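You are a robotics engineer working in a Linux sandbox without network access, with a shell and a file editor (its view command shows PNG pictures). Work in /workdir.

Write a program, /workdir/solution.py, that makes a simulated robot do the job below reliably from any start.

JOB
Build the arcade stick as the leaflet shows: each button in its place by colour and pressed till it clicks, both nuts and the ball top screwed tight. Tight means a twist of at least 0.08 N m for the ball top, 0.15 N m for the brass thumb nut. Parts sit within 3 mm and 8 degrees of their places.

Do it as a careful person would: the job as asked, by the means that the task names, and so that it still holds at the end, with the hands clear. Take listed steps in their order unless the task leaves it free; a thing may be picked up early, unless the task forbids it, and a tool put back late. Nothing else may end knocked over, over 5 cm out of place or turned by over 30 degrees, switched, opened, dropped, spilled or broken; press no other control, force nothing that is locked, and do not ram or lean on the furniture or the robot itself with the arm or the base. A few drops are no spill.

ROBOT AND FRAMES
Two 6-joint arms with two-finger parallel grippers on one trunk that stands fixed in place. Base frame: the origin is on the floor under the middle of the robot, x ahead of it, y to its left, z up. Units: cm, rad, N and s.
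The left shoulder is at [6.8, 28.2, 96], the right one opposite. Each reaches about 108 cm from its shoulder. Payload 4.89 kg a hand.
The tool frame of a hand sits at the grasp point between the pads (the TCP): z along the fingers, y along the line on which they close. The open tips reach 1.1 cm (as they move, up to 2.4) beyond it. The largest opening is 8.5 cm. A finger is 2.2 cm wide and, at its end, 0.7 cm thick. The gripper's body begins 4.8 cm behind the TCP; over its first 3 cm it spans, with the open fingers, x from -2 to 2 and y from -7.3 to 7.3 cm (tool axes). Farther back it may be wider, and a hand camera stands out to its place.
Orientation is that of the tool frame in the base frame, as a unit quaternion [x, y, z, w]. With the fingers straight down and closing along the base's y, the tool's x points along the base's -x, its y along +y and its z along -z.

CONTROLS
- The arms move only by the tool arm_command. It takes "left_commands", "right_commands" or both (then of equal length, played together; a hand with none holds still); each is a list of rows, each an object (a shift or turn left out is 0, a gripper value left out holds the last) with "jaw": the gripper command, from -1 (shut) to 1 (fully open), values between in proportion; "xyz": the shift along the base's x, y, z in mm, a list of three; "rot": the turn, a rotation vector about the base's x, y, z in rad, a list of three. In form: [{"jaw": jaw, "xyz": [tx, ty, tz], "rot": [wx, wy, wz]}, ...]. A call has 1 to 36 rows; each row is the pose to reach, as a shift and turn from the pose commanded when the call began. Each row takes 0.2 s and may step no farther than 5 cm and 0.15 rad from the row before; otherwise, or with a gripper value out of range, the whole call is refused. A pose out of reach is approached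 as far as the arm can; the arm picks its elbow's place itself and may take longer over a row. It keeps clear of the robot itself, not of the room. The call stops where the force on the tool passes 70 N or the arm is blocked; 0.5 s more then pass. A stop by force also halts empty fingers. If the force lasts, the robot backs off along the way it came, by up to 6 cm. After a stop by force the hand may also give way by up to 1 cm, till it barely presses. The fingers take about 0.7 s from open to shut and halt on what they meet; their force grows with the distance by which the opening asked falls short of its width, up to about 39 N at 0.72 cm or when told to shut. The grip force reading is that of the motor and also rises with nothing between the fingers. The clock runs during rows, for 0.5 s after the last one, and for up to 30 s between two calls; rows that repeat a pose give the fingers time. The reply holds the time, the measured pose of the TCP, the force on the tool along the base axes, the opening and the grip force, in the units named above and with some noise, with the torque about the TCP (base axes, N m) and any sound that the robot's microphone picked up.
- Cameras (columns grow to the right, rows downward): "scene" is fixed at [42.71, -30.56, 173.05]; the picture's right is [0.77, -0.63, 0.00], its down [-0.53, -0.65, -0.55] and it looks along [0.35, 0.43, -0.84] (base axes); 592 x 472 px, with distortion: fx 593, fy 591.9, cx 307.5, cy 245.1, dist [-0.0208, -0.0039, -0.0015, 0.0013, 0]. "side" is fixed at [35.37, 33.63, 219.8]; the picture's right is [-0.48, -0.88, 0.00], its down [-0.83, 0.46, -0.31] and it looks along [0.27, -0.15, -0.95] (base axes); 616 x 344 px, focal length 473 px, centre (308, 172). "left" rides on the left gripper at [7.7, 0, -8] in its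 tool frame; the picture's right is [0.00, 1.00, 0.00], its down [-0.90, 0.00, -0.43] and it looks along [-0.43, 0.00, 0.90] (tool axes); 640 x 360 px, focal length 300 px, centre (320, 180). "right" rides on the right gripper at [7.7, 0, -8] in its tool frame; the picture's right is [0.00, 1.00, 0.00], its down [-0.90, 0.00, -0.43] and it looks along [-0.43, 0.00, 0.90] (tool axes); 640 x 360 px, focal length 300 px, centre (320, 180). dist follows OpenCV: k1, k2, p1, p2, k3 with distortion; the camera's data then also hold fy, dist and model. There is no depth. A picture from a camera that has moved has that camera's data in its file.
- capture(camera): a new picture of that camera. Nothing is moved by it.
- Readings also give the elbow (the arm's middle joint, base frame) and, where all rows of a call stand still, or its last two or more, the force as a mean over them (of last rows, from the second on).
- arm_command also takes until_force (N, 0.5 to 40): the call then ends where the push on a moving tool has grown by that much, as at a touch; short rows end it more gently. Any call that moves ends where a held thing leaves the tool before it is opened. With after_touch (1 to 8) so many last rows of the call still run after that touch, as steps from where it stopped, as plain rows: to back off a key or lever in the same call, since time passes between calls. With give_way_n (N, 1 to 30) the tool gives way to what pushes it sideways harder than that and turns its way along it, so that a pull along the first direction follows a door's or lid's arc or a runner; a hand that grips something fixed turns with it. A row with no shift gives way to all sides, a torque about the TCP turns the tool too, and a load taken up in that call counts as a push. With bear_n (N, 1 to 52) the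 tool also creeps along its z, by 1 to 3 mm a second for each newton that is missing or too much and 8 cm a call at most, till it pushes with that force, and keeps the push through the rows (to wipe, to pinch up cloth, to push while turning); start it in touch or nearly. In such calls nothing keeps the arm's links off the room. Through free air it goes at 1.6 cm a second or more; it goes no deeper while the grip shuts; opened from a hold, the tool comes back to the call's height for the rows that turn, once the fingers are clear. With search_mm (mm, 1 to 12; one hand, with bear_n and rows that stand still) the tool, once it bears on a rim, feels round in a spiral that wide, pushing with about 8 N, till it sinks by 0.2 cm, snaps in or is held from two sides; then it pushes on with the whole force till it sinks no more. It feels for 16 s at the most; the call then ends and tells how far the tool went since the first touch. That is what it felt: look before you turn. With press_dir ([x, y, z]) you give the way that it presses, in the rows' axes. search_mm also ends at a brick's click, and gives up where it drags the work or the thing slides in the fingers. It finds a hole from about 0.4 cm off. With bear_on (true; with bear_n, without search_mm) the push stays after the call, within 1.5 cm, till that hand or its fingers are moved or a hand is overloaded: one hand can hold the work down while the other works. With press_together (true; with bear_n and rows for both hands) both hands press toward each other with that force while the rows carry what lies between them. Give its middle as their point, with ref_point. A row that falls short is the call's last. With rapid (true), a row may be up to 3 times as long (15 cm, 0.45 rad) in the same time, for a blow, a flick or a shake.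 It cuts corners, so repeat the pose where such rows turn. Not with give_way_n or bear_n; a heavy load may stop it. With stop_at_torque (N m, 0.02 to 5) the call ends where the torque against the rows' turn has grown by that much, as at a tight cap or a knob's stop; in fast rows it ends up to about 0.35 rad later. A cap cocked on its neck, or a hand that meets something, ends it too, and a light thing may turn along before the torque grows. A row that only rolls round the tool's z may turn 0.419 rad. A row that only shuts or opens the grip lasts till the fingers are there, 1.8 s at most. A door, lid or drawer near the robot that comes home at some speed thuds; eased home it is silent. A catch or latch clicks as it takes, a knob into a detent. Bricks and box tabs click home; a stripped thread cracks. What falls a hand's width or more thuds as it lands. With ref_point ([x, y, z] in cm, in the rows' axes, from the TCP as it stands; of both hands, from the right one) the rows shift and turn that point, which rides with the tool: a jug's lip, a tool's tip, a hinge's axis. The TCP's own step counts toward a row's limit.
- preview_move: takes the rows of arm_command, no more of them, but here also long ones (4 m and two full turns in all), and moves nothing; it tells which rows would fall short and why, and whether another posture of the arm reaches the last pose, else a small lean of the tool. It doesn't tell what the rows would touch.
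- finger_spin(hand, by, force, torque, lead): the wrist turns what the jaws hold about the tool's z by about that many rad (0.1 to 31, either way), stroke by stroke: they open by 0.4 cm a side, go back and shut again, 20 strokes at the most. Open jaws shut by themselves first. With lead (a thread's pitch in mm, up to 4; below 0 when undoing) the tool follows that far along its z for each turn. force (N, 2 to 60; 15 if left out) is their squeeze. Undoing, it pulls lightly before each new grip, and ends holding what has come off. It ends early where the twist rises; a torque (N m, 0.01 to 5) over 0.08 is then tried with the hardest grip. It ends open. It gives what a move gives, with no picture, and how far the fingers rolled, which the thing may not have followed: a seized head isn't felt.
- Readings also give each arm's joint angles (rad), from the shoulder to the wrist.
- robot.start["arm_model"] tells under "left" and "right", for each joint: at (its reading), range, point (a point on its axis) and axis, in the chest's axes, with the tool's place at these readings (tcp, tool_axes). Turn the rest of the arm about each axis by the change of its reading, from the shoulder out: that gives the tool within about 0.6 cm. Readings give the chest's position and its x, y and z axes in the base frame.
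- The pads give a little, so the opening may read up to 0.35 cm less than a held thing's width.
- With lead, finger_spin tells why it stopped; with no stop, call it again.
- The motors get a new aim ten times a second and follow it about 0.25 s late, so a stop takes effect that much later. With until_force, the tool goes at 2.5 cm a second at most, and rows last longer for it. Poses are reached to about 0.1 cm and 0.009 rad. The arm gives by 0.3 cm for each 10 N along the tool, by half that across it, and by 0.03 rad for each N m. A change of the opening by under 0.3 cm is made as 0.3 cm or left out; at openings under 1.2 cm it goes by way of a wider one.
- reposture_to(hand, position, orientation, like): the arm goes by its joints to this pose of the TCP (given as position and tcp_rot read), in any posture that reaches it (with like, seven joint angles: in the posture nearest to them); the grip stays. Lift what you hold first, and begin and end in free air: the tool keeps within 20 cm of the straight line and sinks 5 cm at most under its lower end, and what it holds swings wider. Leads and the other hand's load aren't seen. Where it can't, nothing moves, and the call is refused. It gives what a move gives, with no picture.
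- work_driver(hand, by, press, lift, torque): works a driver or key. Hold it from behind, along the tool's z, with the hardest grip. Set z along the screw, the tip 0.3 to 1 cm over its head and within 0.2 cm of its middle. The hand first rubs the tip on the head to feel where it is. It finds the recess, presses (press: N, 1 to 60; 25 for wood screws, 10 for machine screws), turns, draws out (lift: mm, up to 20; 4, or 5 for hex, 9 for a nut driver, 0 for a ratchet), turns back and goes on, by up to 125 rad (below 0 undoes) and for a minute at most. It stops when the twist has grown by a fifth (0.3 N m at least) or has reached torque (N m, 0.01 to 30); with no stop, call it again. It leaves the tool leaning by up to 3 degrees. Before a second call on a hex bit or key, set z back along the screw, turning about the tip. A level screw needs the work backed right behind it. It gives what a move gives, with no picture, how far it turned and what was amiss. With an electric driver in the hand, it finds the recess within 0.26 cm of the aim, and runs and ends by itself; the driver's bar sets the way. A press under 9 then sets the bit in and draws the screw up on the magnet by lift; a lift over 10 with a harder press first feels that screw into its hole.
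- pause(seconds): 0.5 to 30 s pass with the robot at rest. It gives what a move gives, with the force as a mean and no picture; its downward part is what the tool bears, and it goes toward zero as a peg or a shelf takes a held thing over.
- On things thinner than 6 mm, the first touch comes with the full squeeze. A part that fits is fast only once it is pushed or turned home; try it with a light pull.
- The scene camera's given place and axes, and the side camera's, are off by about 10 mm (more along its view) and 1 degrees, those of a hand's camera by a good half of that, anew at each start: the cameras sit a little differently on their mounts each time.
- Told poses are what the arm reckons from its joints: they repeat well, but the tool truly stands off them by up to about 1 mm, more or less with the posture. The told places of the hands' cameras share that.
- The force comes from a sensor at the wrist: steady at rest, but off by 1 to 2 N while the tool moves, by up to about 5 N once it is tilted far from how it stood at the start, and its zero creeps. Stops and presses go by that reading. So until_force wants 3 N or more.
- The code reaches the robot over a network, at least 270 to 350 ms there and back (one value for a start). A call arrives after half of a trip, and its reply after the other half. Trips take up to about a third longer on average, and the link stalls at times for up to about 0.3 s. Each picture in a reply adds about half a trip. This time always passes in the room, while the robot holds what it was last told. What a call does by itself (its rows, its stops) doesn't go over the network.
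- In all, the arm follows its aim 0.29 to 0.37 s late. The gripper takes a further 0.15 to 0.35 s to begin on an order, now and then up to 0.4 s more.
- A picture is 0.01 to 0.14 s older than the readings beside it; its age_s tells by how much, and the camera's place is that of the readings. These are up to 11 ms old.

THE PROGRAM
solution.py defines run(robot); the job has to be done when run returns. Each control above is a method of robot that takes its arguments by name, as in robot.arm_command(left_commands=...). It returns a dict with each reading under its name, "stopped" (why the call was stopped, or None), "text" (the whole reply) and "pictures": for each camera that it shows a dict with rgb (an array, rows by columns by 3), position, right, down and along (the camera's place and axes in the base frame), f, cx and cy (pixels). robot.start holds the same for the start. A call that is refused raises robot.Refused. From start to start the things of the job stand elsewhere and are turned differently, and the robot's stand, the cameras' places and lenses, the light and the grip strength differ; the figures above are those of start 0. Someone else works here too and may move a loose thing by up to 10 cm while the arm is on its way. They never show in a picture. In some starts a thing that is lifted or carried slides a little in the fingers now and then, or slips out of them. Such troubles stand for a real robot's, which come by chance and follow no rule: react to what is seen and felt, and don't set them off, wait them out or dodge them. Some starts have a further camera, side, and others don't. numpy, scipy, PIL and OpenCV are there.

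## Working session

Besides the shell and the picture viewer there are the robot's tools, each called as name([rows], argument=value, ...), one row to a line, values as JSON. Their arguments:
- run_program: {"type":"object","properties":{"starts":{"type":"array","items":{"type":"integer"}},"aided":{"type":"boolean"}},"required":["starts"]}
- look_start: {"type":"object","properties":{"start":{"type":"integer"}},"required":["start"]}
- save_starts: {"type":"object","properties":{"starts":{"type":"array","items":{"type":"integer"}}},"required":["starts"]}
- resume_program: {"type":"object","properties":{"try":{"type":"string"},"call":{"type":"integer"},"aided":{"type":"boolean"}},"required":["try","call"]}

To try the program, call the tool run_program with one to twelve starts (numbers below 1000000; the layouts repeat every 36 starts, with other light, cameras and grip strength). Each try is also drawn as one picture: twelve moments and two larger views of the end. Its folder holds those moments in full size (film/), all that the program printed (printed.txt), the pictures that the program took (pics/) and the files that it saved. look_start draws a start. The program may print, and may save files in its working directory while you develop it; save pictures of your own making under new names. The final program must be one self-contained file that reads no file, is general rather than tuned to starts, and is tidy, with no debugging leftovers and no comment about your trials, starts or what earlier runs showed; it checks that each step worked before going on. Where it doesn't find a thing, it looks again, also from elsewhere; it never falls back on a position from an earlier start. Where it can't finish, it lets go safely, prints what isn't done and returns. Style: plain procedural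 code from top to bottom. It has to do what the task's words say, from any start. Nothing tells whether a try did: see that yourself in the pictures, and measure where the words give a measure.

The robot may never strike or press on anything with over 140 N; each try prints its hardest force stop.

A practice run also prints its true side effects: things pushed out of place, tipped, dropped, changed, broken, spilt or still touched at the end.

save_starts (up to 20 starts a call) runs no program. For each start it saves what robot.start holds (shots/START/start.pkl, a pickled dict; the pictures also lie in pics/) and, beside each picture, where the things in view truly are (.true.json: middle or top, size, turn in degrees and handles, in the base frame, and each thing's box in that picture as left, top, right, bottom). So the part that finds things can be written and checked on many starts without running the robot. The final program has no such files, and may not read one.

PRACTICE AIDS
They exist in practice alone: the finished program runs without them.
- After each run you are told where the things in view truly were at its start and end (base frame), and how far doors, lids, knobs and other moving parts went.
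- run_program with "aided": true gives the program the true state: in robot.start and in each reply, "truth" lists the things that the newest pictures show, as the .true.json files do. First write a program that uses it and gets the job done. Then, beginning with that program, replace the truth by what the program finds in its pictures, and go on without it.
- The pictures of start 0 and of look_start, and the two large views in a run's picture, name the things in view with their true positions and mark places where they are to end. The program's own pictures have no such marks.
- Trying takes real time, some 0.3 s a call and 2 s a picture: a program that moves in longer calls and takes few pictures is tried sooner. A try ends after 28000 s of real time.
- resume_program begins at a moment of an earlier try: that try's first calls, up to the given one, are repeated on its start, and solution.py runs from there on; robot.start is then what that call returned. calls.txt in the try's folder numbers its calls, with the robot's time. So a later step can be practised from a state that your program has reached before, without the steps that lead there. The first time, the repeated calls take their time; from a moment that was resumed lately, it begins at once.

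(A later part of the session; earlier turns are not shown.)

```bash
cd /workdir && cat src/f_find.py src/e_move.py
```

```text
# ---------------------------------------------------------------- looking over the bench

LEVEL = [1.0, 1.0, 0.001, 1e-4, 1e-4, 0.1]               # the freedom of a thing that stands level at a known height
PLAIN = ('white', 'black', 'grey')                       # colours that shadows and print have too


def overview(shift):
    """Pictures of the whole bench, from well above it."""
    views = []
    for hand, x, y, quarters in (('right', 77, -14, -1), ('right', 58, -22, 0), ('right', 77, -36, 1), ('left', 56, 12, 0),
                                 ('left', 76, 8, -1), ('left', 78, 32, -1), ('left', 72, 58, -1), ('left', 56, 42, 0)):
        travel(hand, np.array([x, y, 108.0]) + shift, spin(quarters * np.pi / 2) @ DOWN, 0.0)
        views.append(look(hand))
    return views


def largest_patch(mask, gaps):
    mask = cv2.morphologyEx(mask.astype(np.uint8), cv2.MORPH_OPEN, np.ones((3, 3)))
    count, labels = cv2.connectedComponents(cv2.dilate(mask, np.ones((gaps, gaps))))
    sizes = np.bincount(labels[mask > 0], minlength=count)
    return (labels == sizes.argmax()) & (mask > 0)


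def find_mat(views):
    grid = level_grid(np.array([78, 12, MAT]), 40, 70, 0.4)
    points = grid[largest_patch(mosaic(views, 'mat', grid)[0] > 0.5, 5)]
    if len(points) < 3000:
        raise Setback('the mat was not seen')
    middle, size, angle = cv2.minAreaRect(points[:, :2].astype(np.float32))
    WORLD['mat'] = dict(p=np.r_[middle, MAT], R=spin(np.radians(angle)), half=np.array(size) / 2 + 0.2)
    log('mat', middle, size, angle)  #D


def find_leaflet(views):
    """The leaflet leans back from the near edge of the wide white patch behind the work."""
    WORLD.pop('leaflet', None)
    grid = level_grid(np.array([WORLD['panel']['p'][0] + 24, 12, TABLE + 0.5]), 12, 60, 0.5)
    white = mosaic(views, 'white', grid)[0] > 0.4
    wide = np.flatnonzero(white.sum(1) > 40)
    if len(wide) > 4:
        points = grid[wide[0]:][:7][largest_patch(white[wide[0]:][:7], 7)]
        low, high = points.min(0), points.max(0)
        board = dict(solid=[box(0, 6, -1, high[1] - low[1] + 1, -2, 32)], size=60.0)
        WORLD['leaflet'] = dict(kind='leaflet', shape=board, p=low - 0.5, R=turn([0, 0.42, 0]))
        log('leaflet', low, high)  #D


def find_large(kind, views, centre, half_x, half_y, allowed=lambda thing: True):
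    """The best supported of the likely places for a large thing, or None."""
    whole = {'panel': 360, 'lever': 90}.get(kind, 180)
    guesses = scan(kind, views, centre, half_x, half_y, np.radians(np.arange(0, whole, 3)), 0.35, 8 if kind == 'strip' else 4)
    if kind == 'case':
        guesses += [dict(guess, R=guess['R'] @ spin(np.pi)) for guess in guesses]
    others = [thing for thing in large_things() if thing['kind'] in ('case', 'panel') and thing['kind'] != kind]
    fits = [fit(guess, views, LEVEL, others=others) for guess in guesses if allowed(guess)]
    best = max(fits, key=lambda thing: thing['support'], default=None)
    log('large', kind, best and (best['p'], yaw_of(best)), np.sort([f['support'] for f in fits])[::-1][:4])  #D
    if best is None or best['support'] < 0.4:
        raise Setback(f'the {kind} was not seen')
    return best


def calibrate(hand):
    """Finds how the hand's camera sits on its mount, with the panel's outline and holes as the target."""
    panel = WORLD['panel']
    mounted = any(thing is panel for thing in ASSEMBLY)
    views = views_of(hand, panel['p'], 3, 23.0)
    for end in (-7.0, 7.0):
        views += views_of(hand, to_world(panel, [end, 0, 0]), 1, 19.0)
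    MOUNT[hand][:] = 0
    others = [WORLD['lever']] if mounted else []
    matches = []
    for view in views:
        seen = scan('panel', [view], panel['p'], 3.5, 3.5, bearing(panel['R'][:, 0]) + np.radians(np.arange(-6, 7, 1.5)))[0]
        seen = fit(seen, [view], [1, 1, 1, 0.03, 0.03, 0.05], others=others)
        if seen['support'] > 0.5:
            matches.append(find_edges(seen, view, 2, others))
    if len(matches) < 3:
        raise Setback('the panel was not seen from close by')
    spread = [0.03, 0.03, 0.02, 1e-4, 1e-4, 0.005] if mounted else [3, 3, 1, 1e-4, 1e-4, 0.1]
    found = dict(panel)
    for tolerance in (30, 8, 2):
        solve(found, panel, matches, spread, tolerance, 3, True)
    found = fit(found, views, spread, (3, 2, 1.5), others, True)
    log('mount', hand, MOUNT[hand] * [1, 1, 1, 57.3, 57.3, 57.3], found['p'], yaw_of(found), found['support'], len(matches))  #D
    if found['support'] < 0.7:
        MOUNT[hand][:] = 0
        raise Setback('the pictures of the panel did not agree')
    if not mounted:
        WORLD['panel'] = found


def clear_of_large(thing):
    return on_mat(thing['p']) and not any(within(WORLD[kind], thing['p'], 16, 12) for kind in ('case', 'panel'))


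def map_bench(attempt):
    """Finds the large things and calibrates the left camera."""
    WORLD.clear()
    views = overview(np.array([3.0, -4.0, 0.0]) * (attempt % 3))
    left = [view for view in views if view['hand'] == 'left']
    middle = np.array([76.0, 20.0, MAT])
    WORLD['panel'] = scan('panel', left, middle + 2.6 * UP, 28, 50, np.radians(np.arange(0, 360, 4)), 0.4)[0]
    find_leaflet(left)
    calibrate('left')
    find_leaflet(left)
    find_mat(views)
    WORLD['case'] = find_large('case', left, middle + 5.2 * UP, 28, 50)
    WORLD['lever'] = find_large('lever', left, middle + 3.2 * UP, 34, 56, clear_of_large)
    strip = WORLD['strip'] = find_large('strip', left, middle + UP, 34, 50, clear_of_large)
    if strip['R'][1, 0] > 0:
        strip['R'] = strip['R'] @ spin(np.pi)
    ASSEMBLY[:] = [WORLD['case']]
    list_spots(views)


def level_distance(a, b):
    return np.linalg.norm((a - b)[..., :2], axis=-1)


def loose_spots(views, colour, centre, half_x, half_y):
    """The coloured patches that aren't part of a large or mounted thing."""
    spots = []
    for spot in blobs(views, colour, centre, half_x, half_y):
        if any(level_distance(spot['p'], part['p']) < 2.0 for part in mounted_parts()):
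            continue
        if 'leaflet' in WORLD and gap(WORLD['leaflet'], spot['p']) < 1.0:
            continue
        if any(within(WORLD[kind], spot['p'], *half) for kind, half in (('panel', (14, 9)), ('lever', (4, 4))) if kind in WORLD):
            spot['score'] *= 0.25 if colour in PLAIN else 0.6
        if spot['score'] > (0.12 if colour in PLAIN else 0.2):
            spots.append(spot)
    return spots


def list_spots(views):
    SPOTS[:] = [spot for colour in KINDS for spot in loose_spots(views, colour, WORLD['mat']['p'], 30, 56)[:6]]
    for colour in KINDS:  #D
        log('spots', colour, [(*s['p'][:2].round(1), round(float(s['score']), 2)) for s in SPOTS if s['colour'] == colour])  #D


def search_bench():
    """Looks the bench over anew; after the first time also behind the case and from other directions."""
    attempt = STATE['searches'] = STATE.get('searches', -1) + 1
    views = overview(np.array([3.0, -4.0, 0.0]) * (attempt % 3))
    find_mat(views)
    if attempt:
        for offset in ((12, 30), (12, 8), (12, -8), (-12, 0), (12, -30)):
            point = (WORLD['case']['p'] + [*offset, 0]) * [1, 1, 0] + (MAT + 1) * UP
            views += views_of(nearer_hand(point), point, 1 + (attempt > 2), 27.0)
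    list_spots(views)


def drop_spots(unwanted):
    SPOTS[:] = [spot for spot in SPOTS if not unwanted(spot)]


def inspect(spot, rejected):
    """Looks at the spot from close by and renews what is known around it; gives the part that is there, or None."""
    views = views_of(nearer_hand(spot['p']), spot['p'], 3 if spot['colour'] == 'red' else 2)
    drop_spots(lambda old: level_distance(old['p'], spot['p']) < 6)
    here = []
    for colour in KINDS:
        for new in loose_spots(views, colour, spot['p'], 13, 13)[:4]:
            if any(old['colour'] == colour and level_distance(old['p'], new['p']) < 2.3 for old in SPOTS + rejected):
                continue
            if level_distance(new['p'], spot['p']) < 6:
                new = dict(identify(new, views), score=new['score'])
                if new['merit'] > 0.65:
                    here.append(new)
            elif new['score'] > 0.25:
                SPOTS.append(new)
    for part in sorted(here, key=lambda part: -part['merit']):
        if all(level_distance(part['p'], other['p']) > 1.3 for other in SPOTS):
            SPOTS.append(part)
    same = [part for part in SPOTS if part['colour'] == spot['colour'] and part['kind'] != 'spot'
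            and level_distance(part['p'], spot['p']) < 6]
    return min(same, key=lambda part: level_distance(part['p'], spot['p']), default=None)


def locate(colour, kind):
    """A loose part of that colour and kind, freshly measured."""
    for again in (True, False):
        rejected = []
        while len(rejected) < 5:
            spots = [spot for spot in SPOTS if spot['colour'] == colour and spot['kind'] in ('spot', kind)]
            if not spots:
                break
            spot = max(spots, key=lambda spot: spot['score'] + (spot['kind'] == kind) + spot.get('turn', 0))
            part = inspect(spot, rejected)
            log('inspected', colour, spot['p'], part and (part['kind'], part['p'], round(tilt(part)), part['merit'], hover(part)))  #D
            if part and part['kind'] == kind:
                return part
            rejected.append(dict(spot, colour=colour if part is None else None))
        if again:
            search_bench()
    raise Setback(f'no loose {colour} {kind} was found')


def follow(old, new):
    """Moves the whole assembly as one of its pieces is seen to have moved."""
    R, origin = new['R'] @ old['R'].T, old['p']
    for thing in ASSEMBLY:
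        thing['p'], thing['R'] = new['p'] + R @ (thing['p'] - origin), R @ thing['R']


def examine(kind, hand='left'):
    """Measures a large thing from close by; looks around for it if it isn't where it was."""
    thing = WORLD[kind]
    others = [other for other in large_things() + mounted_parts() if other is not thing and other['kind'] != 'stand']
    for _ in range(2):
        views = views_of(hand, thing['p'], 2, 19.0 if kind == 'lever' else 25.0)
        found = find_large(kind, views, thing['p'], 13, 13) if not mounted_parts() else thing
        found = fit(found, views, [0.5, 0.5, 0.1, 1e-4, 1e-4, 0.05], (4, 3, 2, 2), others)
        log('examined', kind, found['p'], yaw_of(found), found['support'])  #D
        moved = level_distance(found['p'], thing['p'])
        if any(piece is thing for piece in ASSEMBLY):
            follow(thing, found)
        thing.update(found)
        if moved < 4:
            break
    return thing


# ---------------------------------------------------------------- moving the hands

STATE = {}                  # the robot, its last reply, and the hand that is at work
AIM = {}                    # the pose that each hand was last told
HELD = {}                   # what each hand holds, in its tool frame
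PARKING = {'left': np.array([46.0, 54.0, 110.0]), 'right': np.array([44.0, -50.0, 110.0])}


class Setback(Exception):
    """Something didn't go as expected, so the step has to be begun again."""


def pose(hand):
    reply = STATE['reply']
    return np.array(reply[hand + '_position'], float), Rotation.from_quat(reply[hand + '_tcp_rot']).as_matrix()


def opening_of(hand):
    return STATE['reply'][hand + '_gripper_width']


def angle_between(R0, R1):
    return Rotation.from_matrix(R1 @ R0.T).magnitude()


def command(hand, poses, openings=(), **options):
    """Sends the hand through the poses, with openings by row number; tells whether it got there without a stop."""
    for first in range(0, len(poses), 24):
        p0, R0 = AIM[hand]
        some = poses[first:first + 24]
        rows = [{'xyz': (10 * (p - p0)).tolist(), 'rot': Rotation.from_matrix(R @ R0.T).as_rotvec().tolist()} for p, R in some]
        for i, row in enumerate(rows, first):
            if i in openings:
                row['jaw'] = float(np.clip(openings[i] / 4.25 - 1, -1, 1))
        reply = STATE['reply'] = STATE['robot'].arm_command(**{hand + '_commands': rows}, **options)
        logcall(hand, some, openings, options)  #D
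        p, R = pose(hand)
        fell_short = np.linalg.norm(p - some[-1][0]) > 1.0 or angle_between(R, some[-1][1]) > 0.08
        AIM[hand] = (p, R) if reply['stopped'] or fell_short or 'bear_n' in options else some[-1]
        if reply['stopped'] or fell_short:
            return False
    return True


def line(start, end, step):
    (p0, R0), (p1, R1) = start, end
    twist = Rotation.from_matrix(R1 @ R0.T).as_rotvec()
    n = int(max(np.linalg.norm(p1 - p0) / step, np.linalg.norm(twist) / 0.13)) + 1
    return [(p0 + t * (p1 - p0), turn(t * twist) @ R0) for t in np.arange(1, n + 1) / n]


def move(hand, p, R=None, step=1.5, **options):
    return command(hand, line(AIM[hand], (p, AIM[hand][1] if R is None else R), step), **options)


def set_jaw(hand, opening):
    command(hand, [AIM[hand]], {0: opening})


def check_hold(hand):
    if hand in HELD and opening_of(hand) < 0.45 * HELD[hand]['width']:
        raise Setback(f"the {HELD[hand]['kind']} has left the hand")


def rise(hand, height):
    """Lifts the hand straight up, drawing it in where the arm is too short for that."""
    p, R = AIM[hand]
    move(hand, drawn_in(hand, p + height * UP, R[:, 2]))
    check_hold(hand)


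def drawn_in(hand, p, z):
    for _ in range(4):
        too_far = np.maximum(stretch(hand, p, z) - FULL_STRETCH, 0)
        p = p - too_far[..., None] * unit((p - arm_base(hand)) * [1, 1, 0])
    return p


def route(hand, end, opening):
    """Poses from where the hand is to the end: up, across as low as is safe, and down."""
    start = AIM[hand]
    rolls = roll_of(hand, *start), roll_of(hand, *end)
    n = int(max(np.linalg.norm(end[0] - start[0]) / 2.0, abs(rolls[1] - rolls[0]) / 0.1, angle_between(start[1], end[1]) / 0.1))
    t = np.linspace(0, 1, n + 2)
    z = unit(start[1][:, 2] + np.outer(t, end[1][:, 2] - start[1][:, 2]))
    probed = np.vstack([probes(opening), probes(opening_of(hand))])
    if hand in HELD:
        points = to_world(HELD[hand], HELD[hand]['shape']['edges'][::2, :3])
        probed = np.vstack([probed, np.c_[points, np.full(len(points), 0.1)]])
    things = obstacles()
    for height in min(start[0][2], end[0][2]) + np.arange(0, 24, 1.0):
        p = start[0] + np.outer(t, end[0] - start[0])
        p[:, 2] = np.maximum(p[:, 2], height)
        p = drawn_in(hand, p, z)
        R = rolled(hand, p, z, rolls[0] + t * (rolls[1] - rolls[0]))
        if clearances(hand, p, R, probed, things).min() > 1.0:
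            break
    poses = []
    if np.linalg.norm(p[0] - start[0]) > 0.2:
        poses = line(start, (p[0], R[0]), 1.5) + [(p[0], R[0])]
    turning = np.linalg.norm(p[1] - p[0]) > 1.2 and angle_between(R[0], R[1]) < 0.06
    for i in list(range(2, len(p) - 1, 2) if turning else range(1, len(p) - 1)) + [len(p) - 1]:
        poses += line(poses[-1] if poses else start, (p[i], R[i]), 4.5)
    if np.linalg.norm(p[-1] - end[0]) > 0.2:
        poses += [poses[-1]] + line(poses[-1], end, 1.5)
    return poses + [end]


def travel(hand, p, R, opening=None):
    """Takes the hand through free air to the pose, after the other hand has made way."""
    if STATE['working'] not in (hand, None):
        park(STATE['working'])
    STATE['working'] = hand
    end = drawn_in(hand, p, R[:, 2]), R
    if opening is None:
        arrived = command(hand, route(hand, end, opening_of(hand)))
    else:
        arrived = command(hand, route(hand, end, opening), {0: opening})
    check_hold(hand)
    if not arrived:
        raise Setback('the hand was stopped on its way')
    p, R = pose(hand)
    if np.linalg.norm(p - end[0]) > 0.12 or angle_between(R, end[1]) > 0.012:
        AIM[hand] = p, R


def park(hand):
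    STATE['working'] = None
    travel(hand, PARKING[hand], DOWN)
    STATE['working'] = None


def look(hand):
    picture = STATE['robot'].capture(camera=hand)['pictures'][hand]
    logpic(hand, picture)  #D
    return develop(picture, hand, *pose(hand), opening_of(hand))


def views_of(hand, point, count=2, distance=21.0):
    """Pictures of the point from well-spread directions."""
    p, R, to_eye, cost = viewpoints(hand, point, distance)
    views = []
    for _ in range(count):
        i = (cost + 0.15 * np.abs(roll_of(hand, p, R) - roll_of(hand, *AIM[hand]))).argmin()
        if cost[i] >= NEVER:
            raise Setback('there is no good place to look from')
        travel(hand, p[i], R[i], 8.5)
        views.append(look(hand))
        cost = cost + 4 * ramp(np.degrees(np.arccos(np.clip(to_eye @ to_eye[i], -1, 1))), 42, 10)
    return views
```

```bash
cd /workdir && cat src/d_plan.py src/c_parts.py
```

```text
# ---------------------------------------------------------------- what the arms reach, and what is in their way

SIDE = {'left': 1.0, 'right': -1.0}
DOWN = np.diag([-1.0, 1.0, -1.0])
CAMERA_AT, CAMERA_ALONG = np.array([7.7, 0.0, -8.0]), np.array([-0.432, 0.0, 0.902])
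SPINS = np.arange(24) * np.pi / 12
NEVER = 1000.0                                           # the cost of a pose that can't be used
FULL_STRETCH = 79.8

# Where each kind is held (in its own frame), its width there, and how far the finger tips reach past that point.
GRIPS = {'button': ([0, 0, 0.88], 3.3, 0.6), 'small button': ([0, 0, 0.88], 2.7, 0.6), 'nut': ([0, 0, 0.55], 2.36, 0.7),
         'sleeve': ([0, 0, 1.4], 1.2, 0.7), 'washer': ([0, 0, 0], 3.8, 0.35), 'ball': ([0, 0, 0], 3.5, 0.9),
         'lever': ([0, 0, -0.6], 5.0, 0.6), 'panel': ([-1.1, -2.2, -0.2], 1.0, 1.6)}


def arm_base(hand):
    return np.array([6.0, 42.0 * SIDE[hand], 96.0])


def distance_out(hand, points):
    return np.linalg.norm((points - arm_base(hand))[..., :2], axis=-1)


def nearer_hand(point):
    """The left hand does most of the work; the right one serves what lies too far from it."""
    return 'left' if distance_out('left', point) < max(94, distance_out('right', point)) else 'right'


def wrist(hand, p, z):
    """For a tool at p that points along z: the centres of the wrist's joints, and the direction of zero roll."""
    last = p - 24.2 * z
    way = last - arm_base(hand)
    azimuth = np.arctan2(way[..., 1], way[..., 0]) + SIDE[hand] * np.arcsin(13.4 / np.maximum(distance_out(hand, last), 14))
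    across = np.stack([-np.sin(azimuth), np.cos(azimuth), 0 * azimuth], axis=-1)
    outward = unit(np.cross(z, across))
    middle = last - 10 * outward
    return np.stack([middle + SIDE[hand] * 13.4 * across, middle, last], axis=-2), outward


def stretch(hand, p, z):
    return np.linalg.norm(wrist(hand, p, z)[0][..., 0, :] - arm_base(hand), axis=-1)


def roll_of(hand, p, R):
    outward = wrist(hand, p, R[..., 2])[1]
    return np.arctan2(-(R[..., 0] * np.cross(outward, R[..., 2])).sum(-1), -(R[..., 0] * outward).sum(-1))


def rolled(hand, p, z, roll):
    outward = wrist(hand, p, z)[1]
    x = -outward * np.cos(roll)[..., None] - np.cross(outward, z) * np.sin(roll)[..., None]
    return np.stack([x, np.cross(z, x), z], axis=-1)


def strain(hand, p, R):
    """The cost of each tool pose for the arm's joints."""
    joints = wrist(hand, p, R[..., 2])[0]
    sideways = np.abs((unit(joints[..., 0, :] - joints[..., 1, :]) * R[..., 2]).sum(-1))
    length, roll = stretch(hand, p, R[..., 2]), np.abs(roll_of(hand, p, R))
    beyond = (length > FULL_STRETCH) | (length < 25) | (roll > 2.85) | (sideways > 0.87)
    return ramp(length, FULL_STRETCH - 2.5, FULL_STRETCH) + 0.1 * roll + NEVER * beyond


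def obstacles():
    pegs = [make('peg', to_world(WORLD['strip'], [along, 0, height]))
            for along, height in ((-11, 2.0), (-5.5, 1.5), (0, 0.7), (5.5, 0.7), (11, 0.7)) if 'strip' in WORLD]
    return large_things() + pegs + mounted_parts() + [spot for spot in SPOTS if spot['kind'] != 'spot' or spot['score'] > 0.3]


def probes(opening):
    """Points all over the hand, in the tool frame, each with the room that it needs."""
    rows = [[0, 0, z, 5.0] for z in (-13, -16, -20)]
    for kind, centre, half in hand_solid(opening):
        if kind == BOX:
            step = 1.15 if centre[2] > -2 else 1.9
            axes = [np.linspace(-h, h, int(np.ceil(2 * h / step)) + 1) for h in half]
            points = centre + np.stack(np.meshgrid(*axes), axis=-1).reshape(-1, 3)
            rows += list(np.c_[points, np.minimum(0.08 + 0.13 * (tip_reach(opening) - points[:, 2]), 1.2)])
    return np.array(rows)


def clearances(hand, p, R, probed, things):
    """For each tool pose, the room to spare from the bench and from each thing."""
    points = np.concatenate([p[:, None] + probed[:, :3] @ R.transpose(0, 2, 1), wrist(hand, p, R[..., 2])[0]], axis=1)
    room = np.broadcast_to(np.r_[probed[:, 3], 7.5, 7.5, 7.5], points.shape[:2])
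    floor = np.where(on_mat(points, -0.3), MAT, TABLE) if 'mat' in WORLD else MAT
    spare = [(points[..., 2] - floor - room).min(1)]
    for thing in things:
        near = np.linalg.norm(points - thing['p'], axis=2) < thing['shape']['size'] + room + 2
        if near.any():
            free = np.full(near.shape, 9.0)
            free[near] = gap(thing, points[near]) - room[near]
            spare.append(free.min(1))
    return np.array(spare)


def pose_cost(hand, p, R, opening, things, lift=4.0):
    """The cost of working at each tool pose, coming from straight above."""
    cost = np.maximum(strain(hand, p, R), strain(hand, p + lift * UP, R))
    usable = cost < NEVER
    if usable.any():
        spare = clearances(hand, p[usable], R[usable], probes(opening), things)
        cost[usable] += (4 * ramp(spare[1:], 0.9, -0.3) ** 3).sum(0) + NEVER * (spare.min(0) < -0.3)
    return cost


def leaning(spins, lean):
    """Tool orientations that close level, turned by each of the spins and leaning about the closing line."""
    return Rotation.from_rotvec(np.outer(spins, UP)).as_matrix() @ turn([0, lean, 0]) @ DOWN


def pad_corners(p, R, opening):
    corners = np.array([[x, y * (opening / 2 + 0.7), tip_reach(opening)] for x in (-1.1, 1.1) for y in (-1, 1)])
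    return p[..., None, :] + corners @ np.swapaxes(R, -1, -2)


def usual_grip(part):
    """Across the part's axis: the frame in which the jaws close level, their spins in it, and the hold's measures."""
    point, width, depth = GRIPS[part['kind']]
    slope = tilt(part)
    return dict(frame=spin(bearing(part['R'][:, 2])) @ turn([0, np.radians(slope), 0]),
                spins=SPINS[::12] if 40 < slope < 172 else SPINS, point=to_world(part, point), width=width, depth=depth)


def level_grips(part):
    """Grips that take a part just as it lies: across it, and from end to end."""
    downhill = bearing(part['R'][:, 2])
    across = dict(usual_grip(part), frame=spin(downhill))
    if part['kind'] == 'ball' or not 40 < tilt(part) < 140:
        return [dict(across, spins=SPINS)]
    ahead, behind = (reach_along(part, way * heading(downhill)) for way in (1, -1))
    return [across, dict(across, spins=SPINS[6::12], width=ahead + behind, point=part['p'] + heading(downhill) * (ahead - behind) / 2)]


def plan_move(hand, part, hold, goal, goal_tilt=0.0, place_spins=SPINS, sweep=0, past=()):
    """The cheapest way to take the part by the hold, and to set it at the goal with the hold's frame at that tilt.

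    With sweep, the hand needs room to turn by that many spins either way at the goal.
    """
    kind, point, width = part['kind'], hold['point'], hold['width']
    opening = width + (1.9 if kind == 'panel' else 0.9)
    things = [thing for thing in obstacles() if thing is not part]
    at_goal = [thing for thing in things if thing['kind'] not in past]
    options = []
    for lean in np.radians(np.arange(-180, 180, 6) if kind in ROUND else [0]):
        R = hold['frame'] @ leaning(hold['spins'], lean)
        set_lean = min(wrap(lean + goal_tilt), wrap(lean - goal_tilt), key=abs)
        slant = np.arccos(np.clip(-R[:, 2, 2], -1, 1))
        cost = 2.5 * slant ** 2 + 0.6 * slant + 3 * np.abs(R[:, 2, 1]) + 2.5 * set_lean ** 2 + 0.6 * abs(set_lean)
        left_tilted = np.arccos(np.clip(part['R'][:, 2] @ R @ leaning([0], set_lean)[0, 2], -1, 1))
        cost += 5 * left_tilted + NEVER * (np.maximum(slant, abs(set_lean)) > 1.06)
        options.append((cost.min(), set_lean, R, cost, left_tilted))
    best = dict(cost=NEVER)
    for least, set_lean, R, cost, left_tilted in sorted(options, key=lambda option: option[0]):
        if least >= best['cost']:
            break
        p = point - R[:, :, 2] * (tip_reach(width) - hold['depth'])
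        corners = pad_corners(p, R, width)
        floor = np.maximum(ground(corners), ground(point)) if kind in ROUND else MAT
        room = point[2] - (ground(point) if kind in ROUND else MAT)
        raised = np.maximum(floor + min(0.15, 0.3 * room) - corners[..., 2], 0).max(1)
        too_high = corners[..., 2].min(1) + raised > point[2] - min(0.25, 0.4 * room)
        p = p + np.outer(raised, UP)
        cost = cost + raised + NEVER * too_high + pose_cost(hand, p, R, opening, things)
        i = cost.argmin()
        if cost[i] >= best['cost']:
            continue
        set_R = leaning(place_spins, set_lean)
        set_p = goal - set_R @ ((part['p'] - p[i]) @ R[i])
        set_costs = pose_cost(hand, set_p, set_R, opening, at_goal)
        swept = np.max([np.roll(set_costs, k) for k in range(-sweep, sweep + 1)], axis=0)
        if left_tilted[i] > 0.7:
            swept += righting_cost(goal, set_R @ R[i].T @ part['R'][:, 2], opening, things)
        j = swept.argmin()
        if cost[i] + swept[j] < best['cost']:
            best = dict(cost=cost[i] + swept[j], hand=hand, part=part, point=point, width=width, opening=opening, goal=goal,
                        pick_p=p[i], pick_R=R[i], set_p=set_p[j], set_R=set_R[j], spin_costs=np.roll(set_costs, -j))
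            best['lean'] = np.degrees([np.arccos(np.clip(-R[i, 2, 2], -1, 1)), set_lean, left_tilted[i]])  #D
    return best


def righting_cost(point, axes, opening, things):
    """For a part left lying at the point along each of the axes, the cost of taking it from its top's side."""
    azimuths = np.arctan2(axes[:, 1], axes[:, 0])
    R = np.vstack([leaning(azimuths, 0.75), leaning(azimuths + np.pi, -0.75)])
    costs = pose_cost(nearer_hand(point), point + 0.4 * UP - 1.7 * R[:, :, 2], R, opening, things)
    return np.minimum(costs.reshape(2, -1).min(0), 6)


def cheapest(plans):
    return min(plans, key=lambda plan: plan['cost'])


def viewpoints(hand, point, distance):
    """Tool poses whose camera looks at the point, with the direction to that camera and a cost for each."""
    R = np.vstack([leaning(SPINS, lean) for lean in np.radians([-30, -15, 0, 12, 25])] * 3)
    further = np.repeat([0.0, 7.0, 15.0], len(R) // 3)
    to_eye = -R @ CAMERA_ALONG
    eyes = point + to_eye * (distance + further)[:, None]
    p = eyes - R @ CAMERA_AT
    things = obstacles()
    cost = strain(hand, p, R) + 0.12 * further + 1.6 * (1 - to_eye[:, 2])
    usable = cost < NEVER
    cost[usable] += NEVER * (clearances(hand, p[usable], R[usable], probes(8.5), things).min(0) < 1.5)
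    for thing in large_things():
        if gap(thing, point) > 0.1:
            cost += 4 * hides(thing, np.tile(point, (len(p), 1)), eyes)
    return p, R, to_eye, cost


# ---------------------------------------------------------------- finding the small parts by colour and contour

MAT, TABLE = 75.6, 75.0                                  # heights of the cutting mat and of the bench under it
MAT_COLOUR = np.array([0.166, 0.286, 0.189], np.float32)
WORLD = {}                                               # the large things by kind, as last seen
SPOTS = []                                               # the loose small parts, as last seen
ASSEMBLY = []                                            # the case and all that is in its place on it
KINDS = {'teal': ['button'], 'purple': ['button'], 'orange': ['button'], 'yellow': ['button', 'nut'],
         'white': ['small button'], 'red': ['ball'], 'black': ['sleeve'], 'grey': ['washer']}
BLOB = {'teal': (1.5, 1.5), 'purple': (1.5, 1.5), 'orange': (1.5, 1.5), 'yellow': (1.3, 1.5), 'white': (1.2, 2.2),
        'red': (1.7, 1.7), 'black': (0.7, 2.0), 'grey': (1.8, 1.4)}   # radius, and height over what it stands on


def ramp(value, low, high):
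    return np.clip((value - low) / (high - low), 0, 1)


def tints(view):
    """How much each pixel looks like each colour, with the green mat as the reference for light and cast."""
    if 'tints' not in view:
        light = cv2.GaussianBlur(view['light'], (0, 0), 0.8)
        few = light[::4, ::4].reshape(-1, 3) + 0.004
        hue = np.log(few[:, [0, 2]] / few[:, [1]])
        green = (np.abs(hue - [-0.6, -0.45]) < [0.4, 0.45]).all(1) & (few[:, 1] > 0.08)
        if green.mean() > 0.02:
            green &= np.linalg.norm(hue - np.median(hue[green], axis=0), axis=1) < 0.2
            light = light * (MAT_COLOUR / np.median(few[green], axis=0))
        r, g, b = np.moveaxis(np.log(light + 0.01), -1, 0)
        red, blue, level = r - g, b - g, light.mean(2)
        reddish = ramp(red + 0.3 * blue, 0.75, 1.1)
        yellowish = ramp(-red - 0.3 * blue, -0.08, 0.04)
        view['tints'] = {
            'mat': ramp(np.hypot(red + 0.52, blue + 0.39), 0.28, 0.16),
            'teal': ramp(red, -0.7, -0.95) * ramp(blue, -0.55, -0.35),
            'purple': ramp(blue, 0.15, 0.45),
            'red': reddish,
            'yellow': ramp(blue, -0.6, -0.9) * yellowish,
            'orange': ramp(red - blue, 1.15, 1.5) * ramp(blue, -0.62, -0.78) * (1 - yellowish) * (1 - reddish),
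            'white': ramp(np.hypot(red + 0.03, blue + 0.12), 0.42, 0.25) * ramp(level, 0.2, 0.35),
            'black': ramp(level / cv2.GaussianBlur(level, (0, 0), 14), 0.65, 0.4) * ramp(level, 0.12, 0.07)
            * ramp(red, 0.45, 0.25) * ramp(red, -0.6, -0.45) * ramp(blue, -0.7, -0.5) * ramp(blue, 0.3, 0.15),
            'grey': ramp(np.hypot(red - 0.05, blue + 0.04), 0.3, 0.15) * ramp(level, 0.25, 0.17) * ramp(level, 0.03, 0.05)}
    return view['tints']


def large_things():
    return [thing for kind, thing in WORLD.items() if kind != 'mat']


def mounted_parts():
    return [thing for thing in ASSEMBLY if thing['kind'] in ROUND]


def within(thing, points, half_x, half_y):
    local = (points - thing['p']) @ thing['R']
    return (np.abs(local[..., 0]) < half_x) & (np.abs(local[..., 1]) < half_y)


def on_mat(points, margin=0.0):
    return within(WORLD['mat'], points, *(WORLD['mat']['half'] - margin))


def ground(points):
    """The height of what a loose part would rest on at each point."""
    height = np.where(on_mat(points), MAT, TABLE)
    for kind, half_x, half_y, rise in (('strip', 13.4, 2.1, 0), ('case', 14, 9, 0), ('case', 12.2, 7.2, -4.45),
                                       ('panel', 14, 9, 0)):
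        if kind in WORLD:
            height = np.where(within(WORLD[kind], points, half_x, half_y), WORLD[kind]['p'][2] + rise, height)
    return height


def mosaic(views, colour, grid):
    """The colour at each point of the grid, averaged over the views that see it, and their number."""
    total, cover = np.zeros(grid.shape[:2], np.float32), np.zeros(grid.shape[:2], np.float32)
    for view in views:
        pixels = project(view, grid)
        seen = sample(unblocked(view), pixels) > 0.99
        for thing in large_things():
            hull = dict(thing, shape={'solid': thing['shape'].get('hull', thing['shape']['solid'])})
            seen[seen] = ~hides(hull, grid[seen], camera(view)[0])
        total += seen * sample(tints(view)[colour], pixels)
        cover += seen
    return total / np.maximum(cover, 1), cover


def blobs(views, colour, centre, half_x, half_y):
    """Patches of the colour that are about the size of a part, the clearest first."""
    radius, rise = BLOB[colour]
    cell = 0.25
    grid = level_grid(centre, half_x + 3, half_y + 3, cell)
    grid[..., 2] = ground(grid) + rise
    share, cover = mosaic(views, colour, grid)
    offsets = level_grid(np.zeros(3), 4, 4, cell)
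    away, sector = np.linalg.norm(offsets, axis=2), (np.arctan2(offsets[..., 1], offsets[..., 0]) // (np.pi / 3)) % 6
    discs = [away < radius] + [(away > radius + 1.1) & (away < radius + 2.2) & (sector == i) for i in range(6)]
    inner, *outer = (cv2.filter2D(share, -1, disc / disc.sum()) for disc in discs)
    score = cv2.GaussianBlur(inner - np.sort(outer, axis=0)[-3:].mean(0), (0, 0), 1.5)
    score[(cover == 0) | (np.abs(grid - centre)[..., :2] > [half_x, half_y]).any(2) | ~on_mat(grid, -10)] = 0
    found = []
    while score.max() > 0.08:
        at = np.unravel_index(score.argmax(), score.shape)
        found.append(make('spot', grid[at], colour=colour, score=score[at]))
        score[np.linalg.norm((grid - grid[at])[..., :2], axis=2) < 2.3] = 0
    return found


def resting_axes(kind):
    """The ways in which a part's axis may point when it lies at rest."""
    tilts = {'button': [(0, 1), (18, 6), (84, 18), (180, 1)], 'nut': [(0, 1), (63, 12), (90, 14), (180, 1)],
             'sleeve': [(0, 1), (90, 26)], 'washer': [(0, 1)], 'ball': [(0, 1)]}[kind.split()[-1]]
    return [np.sin(np.radians(t)) * heading(2 * np.pi * i / n) + np.cos(np.radians(t)) * UP
            for t, n in tilts for i in range(n)]


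def reach_along(part, direction):
    """How far the part reaches from its origin in the direction."""
    way = direction @ part['R']
    return max(centre @ way + (half[0] if k == BALL else half[0] * np.hypot(*way[:2]) + half[2] * abs(way[2]) if k == ROD
                               else half @ np.abs(way)) for k, centre, half in part['shape']['solid'])


def hover(part):
    """How far the part floats over, or sinks into, what is under it."""
    around = part['p'] + np.array([0 * UP] + [heading(a) for a in np.arange(6) * np.pi / 3])
    return np.abs(part['p'][2] - reach_along(part, -UP) - ground(around)).min()


def patch(view, middle, half):
    steps = np.arange(-half, half + 1.0)
    return np.stack(np.meshgrid(steps, steps), axis=-1) + middle


def silhouette(part, view, pixels):
    eye, axes = camera(view)
    rays = np.concatenate([(pixels - view['centre']) / view['f'], np.ones(pixels.shape[:-1] + (1,))], axis=-1)
    return hides(part, (eye + 90 * rays @ axes.T).reshape(-1, 3), eye, 0).reshape(pixels.shape[:-1])


def best_place(part, views, places):
    """Of the places, the one where the part's contour and colour best match the views, and how well."""
    score = np.zeros(len(places))
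    for view in views:
        eye = camera(view)[0]
        middle = project(view, part['p'])
        half = int(1.25 * view['f'] * (part['shape']['size'] + 0.2) / np.linalg.norm(part['p'] - eye))
        if 'slopes' not in view:
            flat = cv2.GaussianBlur(tone(view['light']), (0, 0), 1.2)
            doubled = ((np.gradient(flat, axis=1) + 1j * np.gradient(flat, axis=0)) ** 2).sum(2)
            doubled = unblocked(view) * doubled / (np.abs(doubled) + 0.004)
            view['slopes'] = np.dstack([doubled.real, doubled.imag]).astype(np.float32)
        local, out, weight = contour(part, eye)
        points = to_world(part, local)
        seen = ~hides(part, points, eye)
        pixels = project(view, points[seen])
        dx, dy = (project(view, points[seen] + 0.01 * out[seen] @ part['R'].T) - pixels).T
        waves = np.exp(2j * np.arctan2(dy, dx)) * weight[seen] / weight[seen].sum()
        lines = np.zeros((2 * half + 1, 2 * half + 1), complex)
        np.add.at(lines, tuple(np.clip((pixels - middle).round().astype(int) + half, 0, 2 * half).T[::-1]), waves)
        inside = silhouette(part, view, patch(view, middle, half)[::2, ::2]).astype(np.float32)
        inside = cv2.resize(inside, lines.shape)
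        rim = cv2.dilate(inside, np.ones((9, 9))) - inside
        shifts = project(view, places) - middle
        wide = half + int(np.abs(shifts).max()) + 1
        window = patch(view, middle, wide)
        slopes, colour = sample(view['slopes'], window), sample(tints(view)[part['colour']] * unblocked(view), window)
        match = (cv2.filter2D(slopes[..., 0], -1, lines.real) + cv2.filter2D(slopes[..., 1], -1, lines.imag)
                 + 0.6 * cv2.filter2D(colour, -1, inside / inside.sum() - rim / rim.sum()))
        score += sample(match, shifts + wide)
    return places[score.argmax()], score.max() / len(views)


def colour_match(part, views, surroundings=1.0):
    """The share of the part's silhouette that has its colour, less the share of its surroundings."""
    shares = []
    for view in views:
        window = patch(view, project(view, part['p']), 60)[::2, ::2]
        inside = silhouette(part, view, window).astype(np.float32)
        seen = sample(unblocked(view), window)
        rim = (cv2.dilate(inside, np.ones((5, 5))) - inside) * seen
        colour = sample(tints(view)[part['colour']], window)
        shares.append((colour * inside * seen).sum() / ((inside * seen).sum() + 5)
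                      - surroundings * (colour * rim).sum() / (rim.sum() + 5))
    return np.mean(shares)


def ball_axis(ball, views):
    """The ball top's axis, from the dark hole in its collar; upright where no view shows that hole."""
    axes = np.array([np.sin(t) * heading(a) + np.cos(t) * UP for t in np.radians(np.arange(40, 181, 4))
                     for a in np.arange(0, 2 * np.pi, 0.07 / max(np.sin(t), 0.03))])
    across = unit(np.cross(axes, [0.6, 0.8, 0.001]))
    circle = np.stack([across * np.cos(a) + np.cross(axes, across) * np.sin(a) for a in np.arange(8) * np.pi / 4], 1)
    total, cover = np.zeros(len(axes)), np.full(len(axes), 0.4)
    for view in views:
        hole = ball['p'] - 1.76 * axes
        red = np.log(view['light'][..., 0] + 0.02)
        dark, collar = (sample(red, project(view, hole[:, None] + r * circle)) for r in (0.16, 0.58))
        facing = ramp((unit(camera(view)[0] - hole) * -axes).sum(1), 0.3, 0.6) * sample(unblocked(view), project(view, hole))
        total += facing * (collar.min(1) - dark.mean(1))
        cover += facing
    contrast = total / cover
    log('  hole contrast', contrast.max(), axes[contrast.argmax()])  #D
    return axes[contrast.argmax()] if contrast.max() > 0.4 else UP


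def identify(spot, views, reach=1.6):
    """What the coloured spot is and how it lies, or None if nothing fits it."""
    others = large_things() + mounted_parts()
    level = level_grid(spot['p'], reach, reach, 0.1).reshape(-1, 3)
    guesses = []
    for kind in KINDS[spot['colour']]:
        for axis in resting_axes(kind):
            part = make(kind, spot['p'], swing(UP, axis), colour=spot['colour'])
            floors = np.unique(ground(level))
            if kind == 'washer':
                floors = np.r_[floors, floors + 1.2]
            heights = floors + reach_along(part, -UP)
            places = np.vstack([level + (height - spot['p'][2]) * UP for height in heights])
            part['p'], part['merit'] = best_place(part, views, places)
            guesses.append(part)
    guesses.sort(key=lambda part: -part['merit'])
    fits = []
    for guess in guesses[:5] + [part for part in guesses[5:] if tilt(part) < 1]:
        lean = 1e-4 if guess['kind'] == 'ball' else 0.02 if tilt(guess) % 180 < 1 else 0.12
        part = fit(guess, views, [0.3, 0.3, 0.1, lean, lean, lean], (4, 3, 2, 2), others)
        raised = part['kind'] == 'washer'
        part['merit'] = part['support'] + 0.6 * colour_match(part, views) - 0.4 * max(hover(part) - 0.15 - 1.3 * raised, 0)
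        fits.append(part)
    fits.sort(key=lambda part: -part['merit'])
    part = fits[0]
    log('  identify', spot['colour'], spot['p'], [(f['kind'], round(tilt(f)), round(f['merit'], 2)) for f in fits[:3]])  #D
    if part['kind'] == 'ball':
        part['R'] = swing(UP, ball_axis(part, views))
    return part
```

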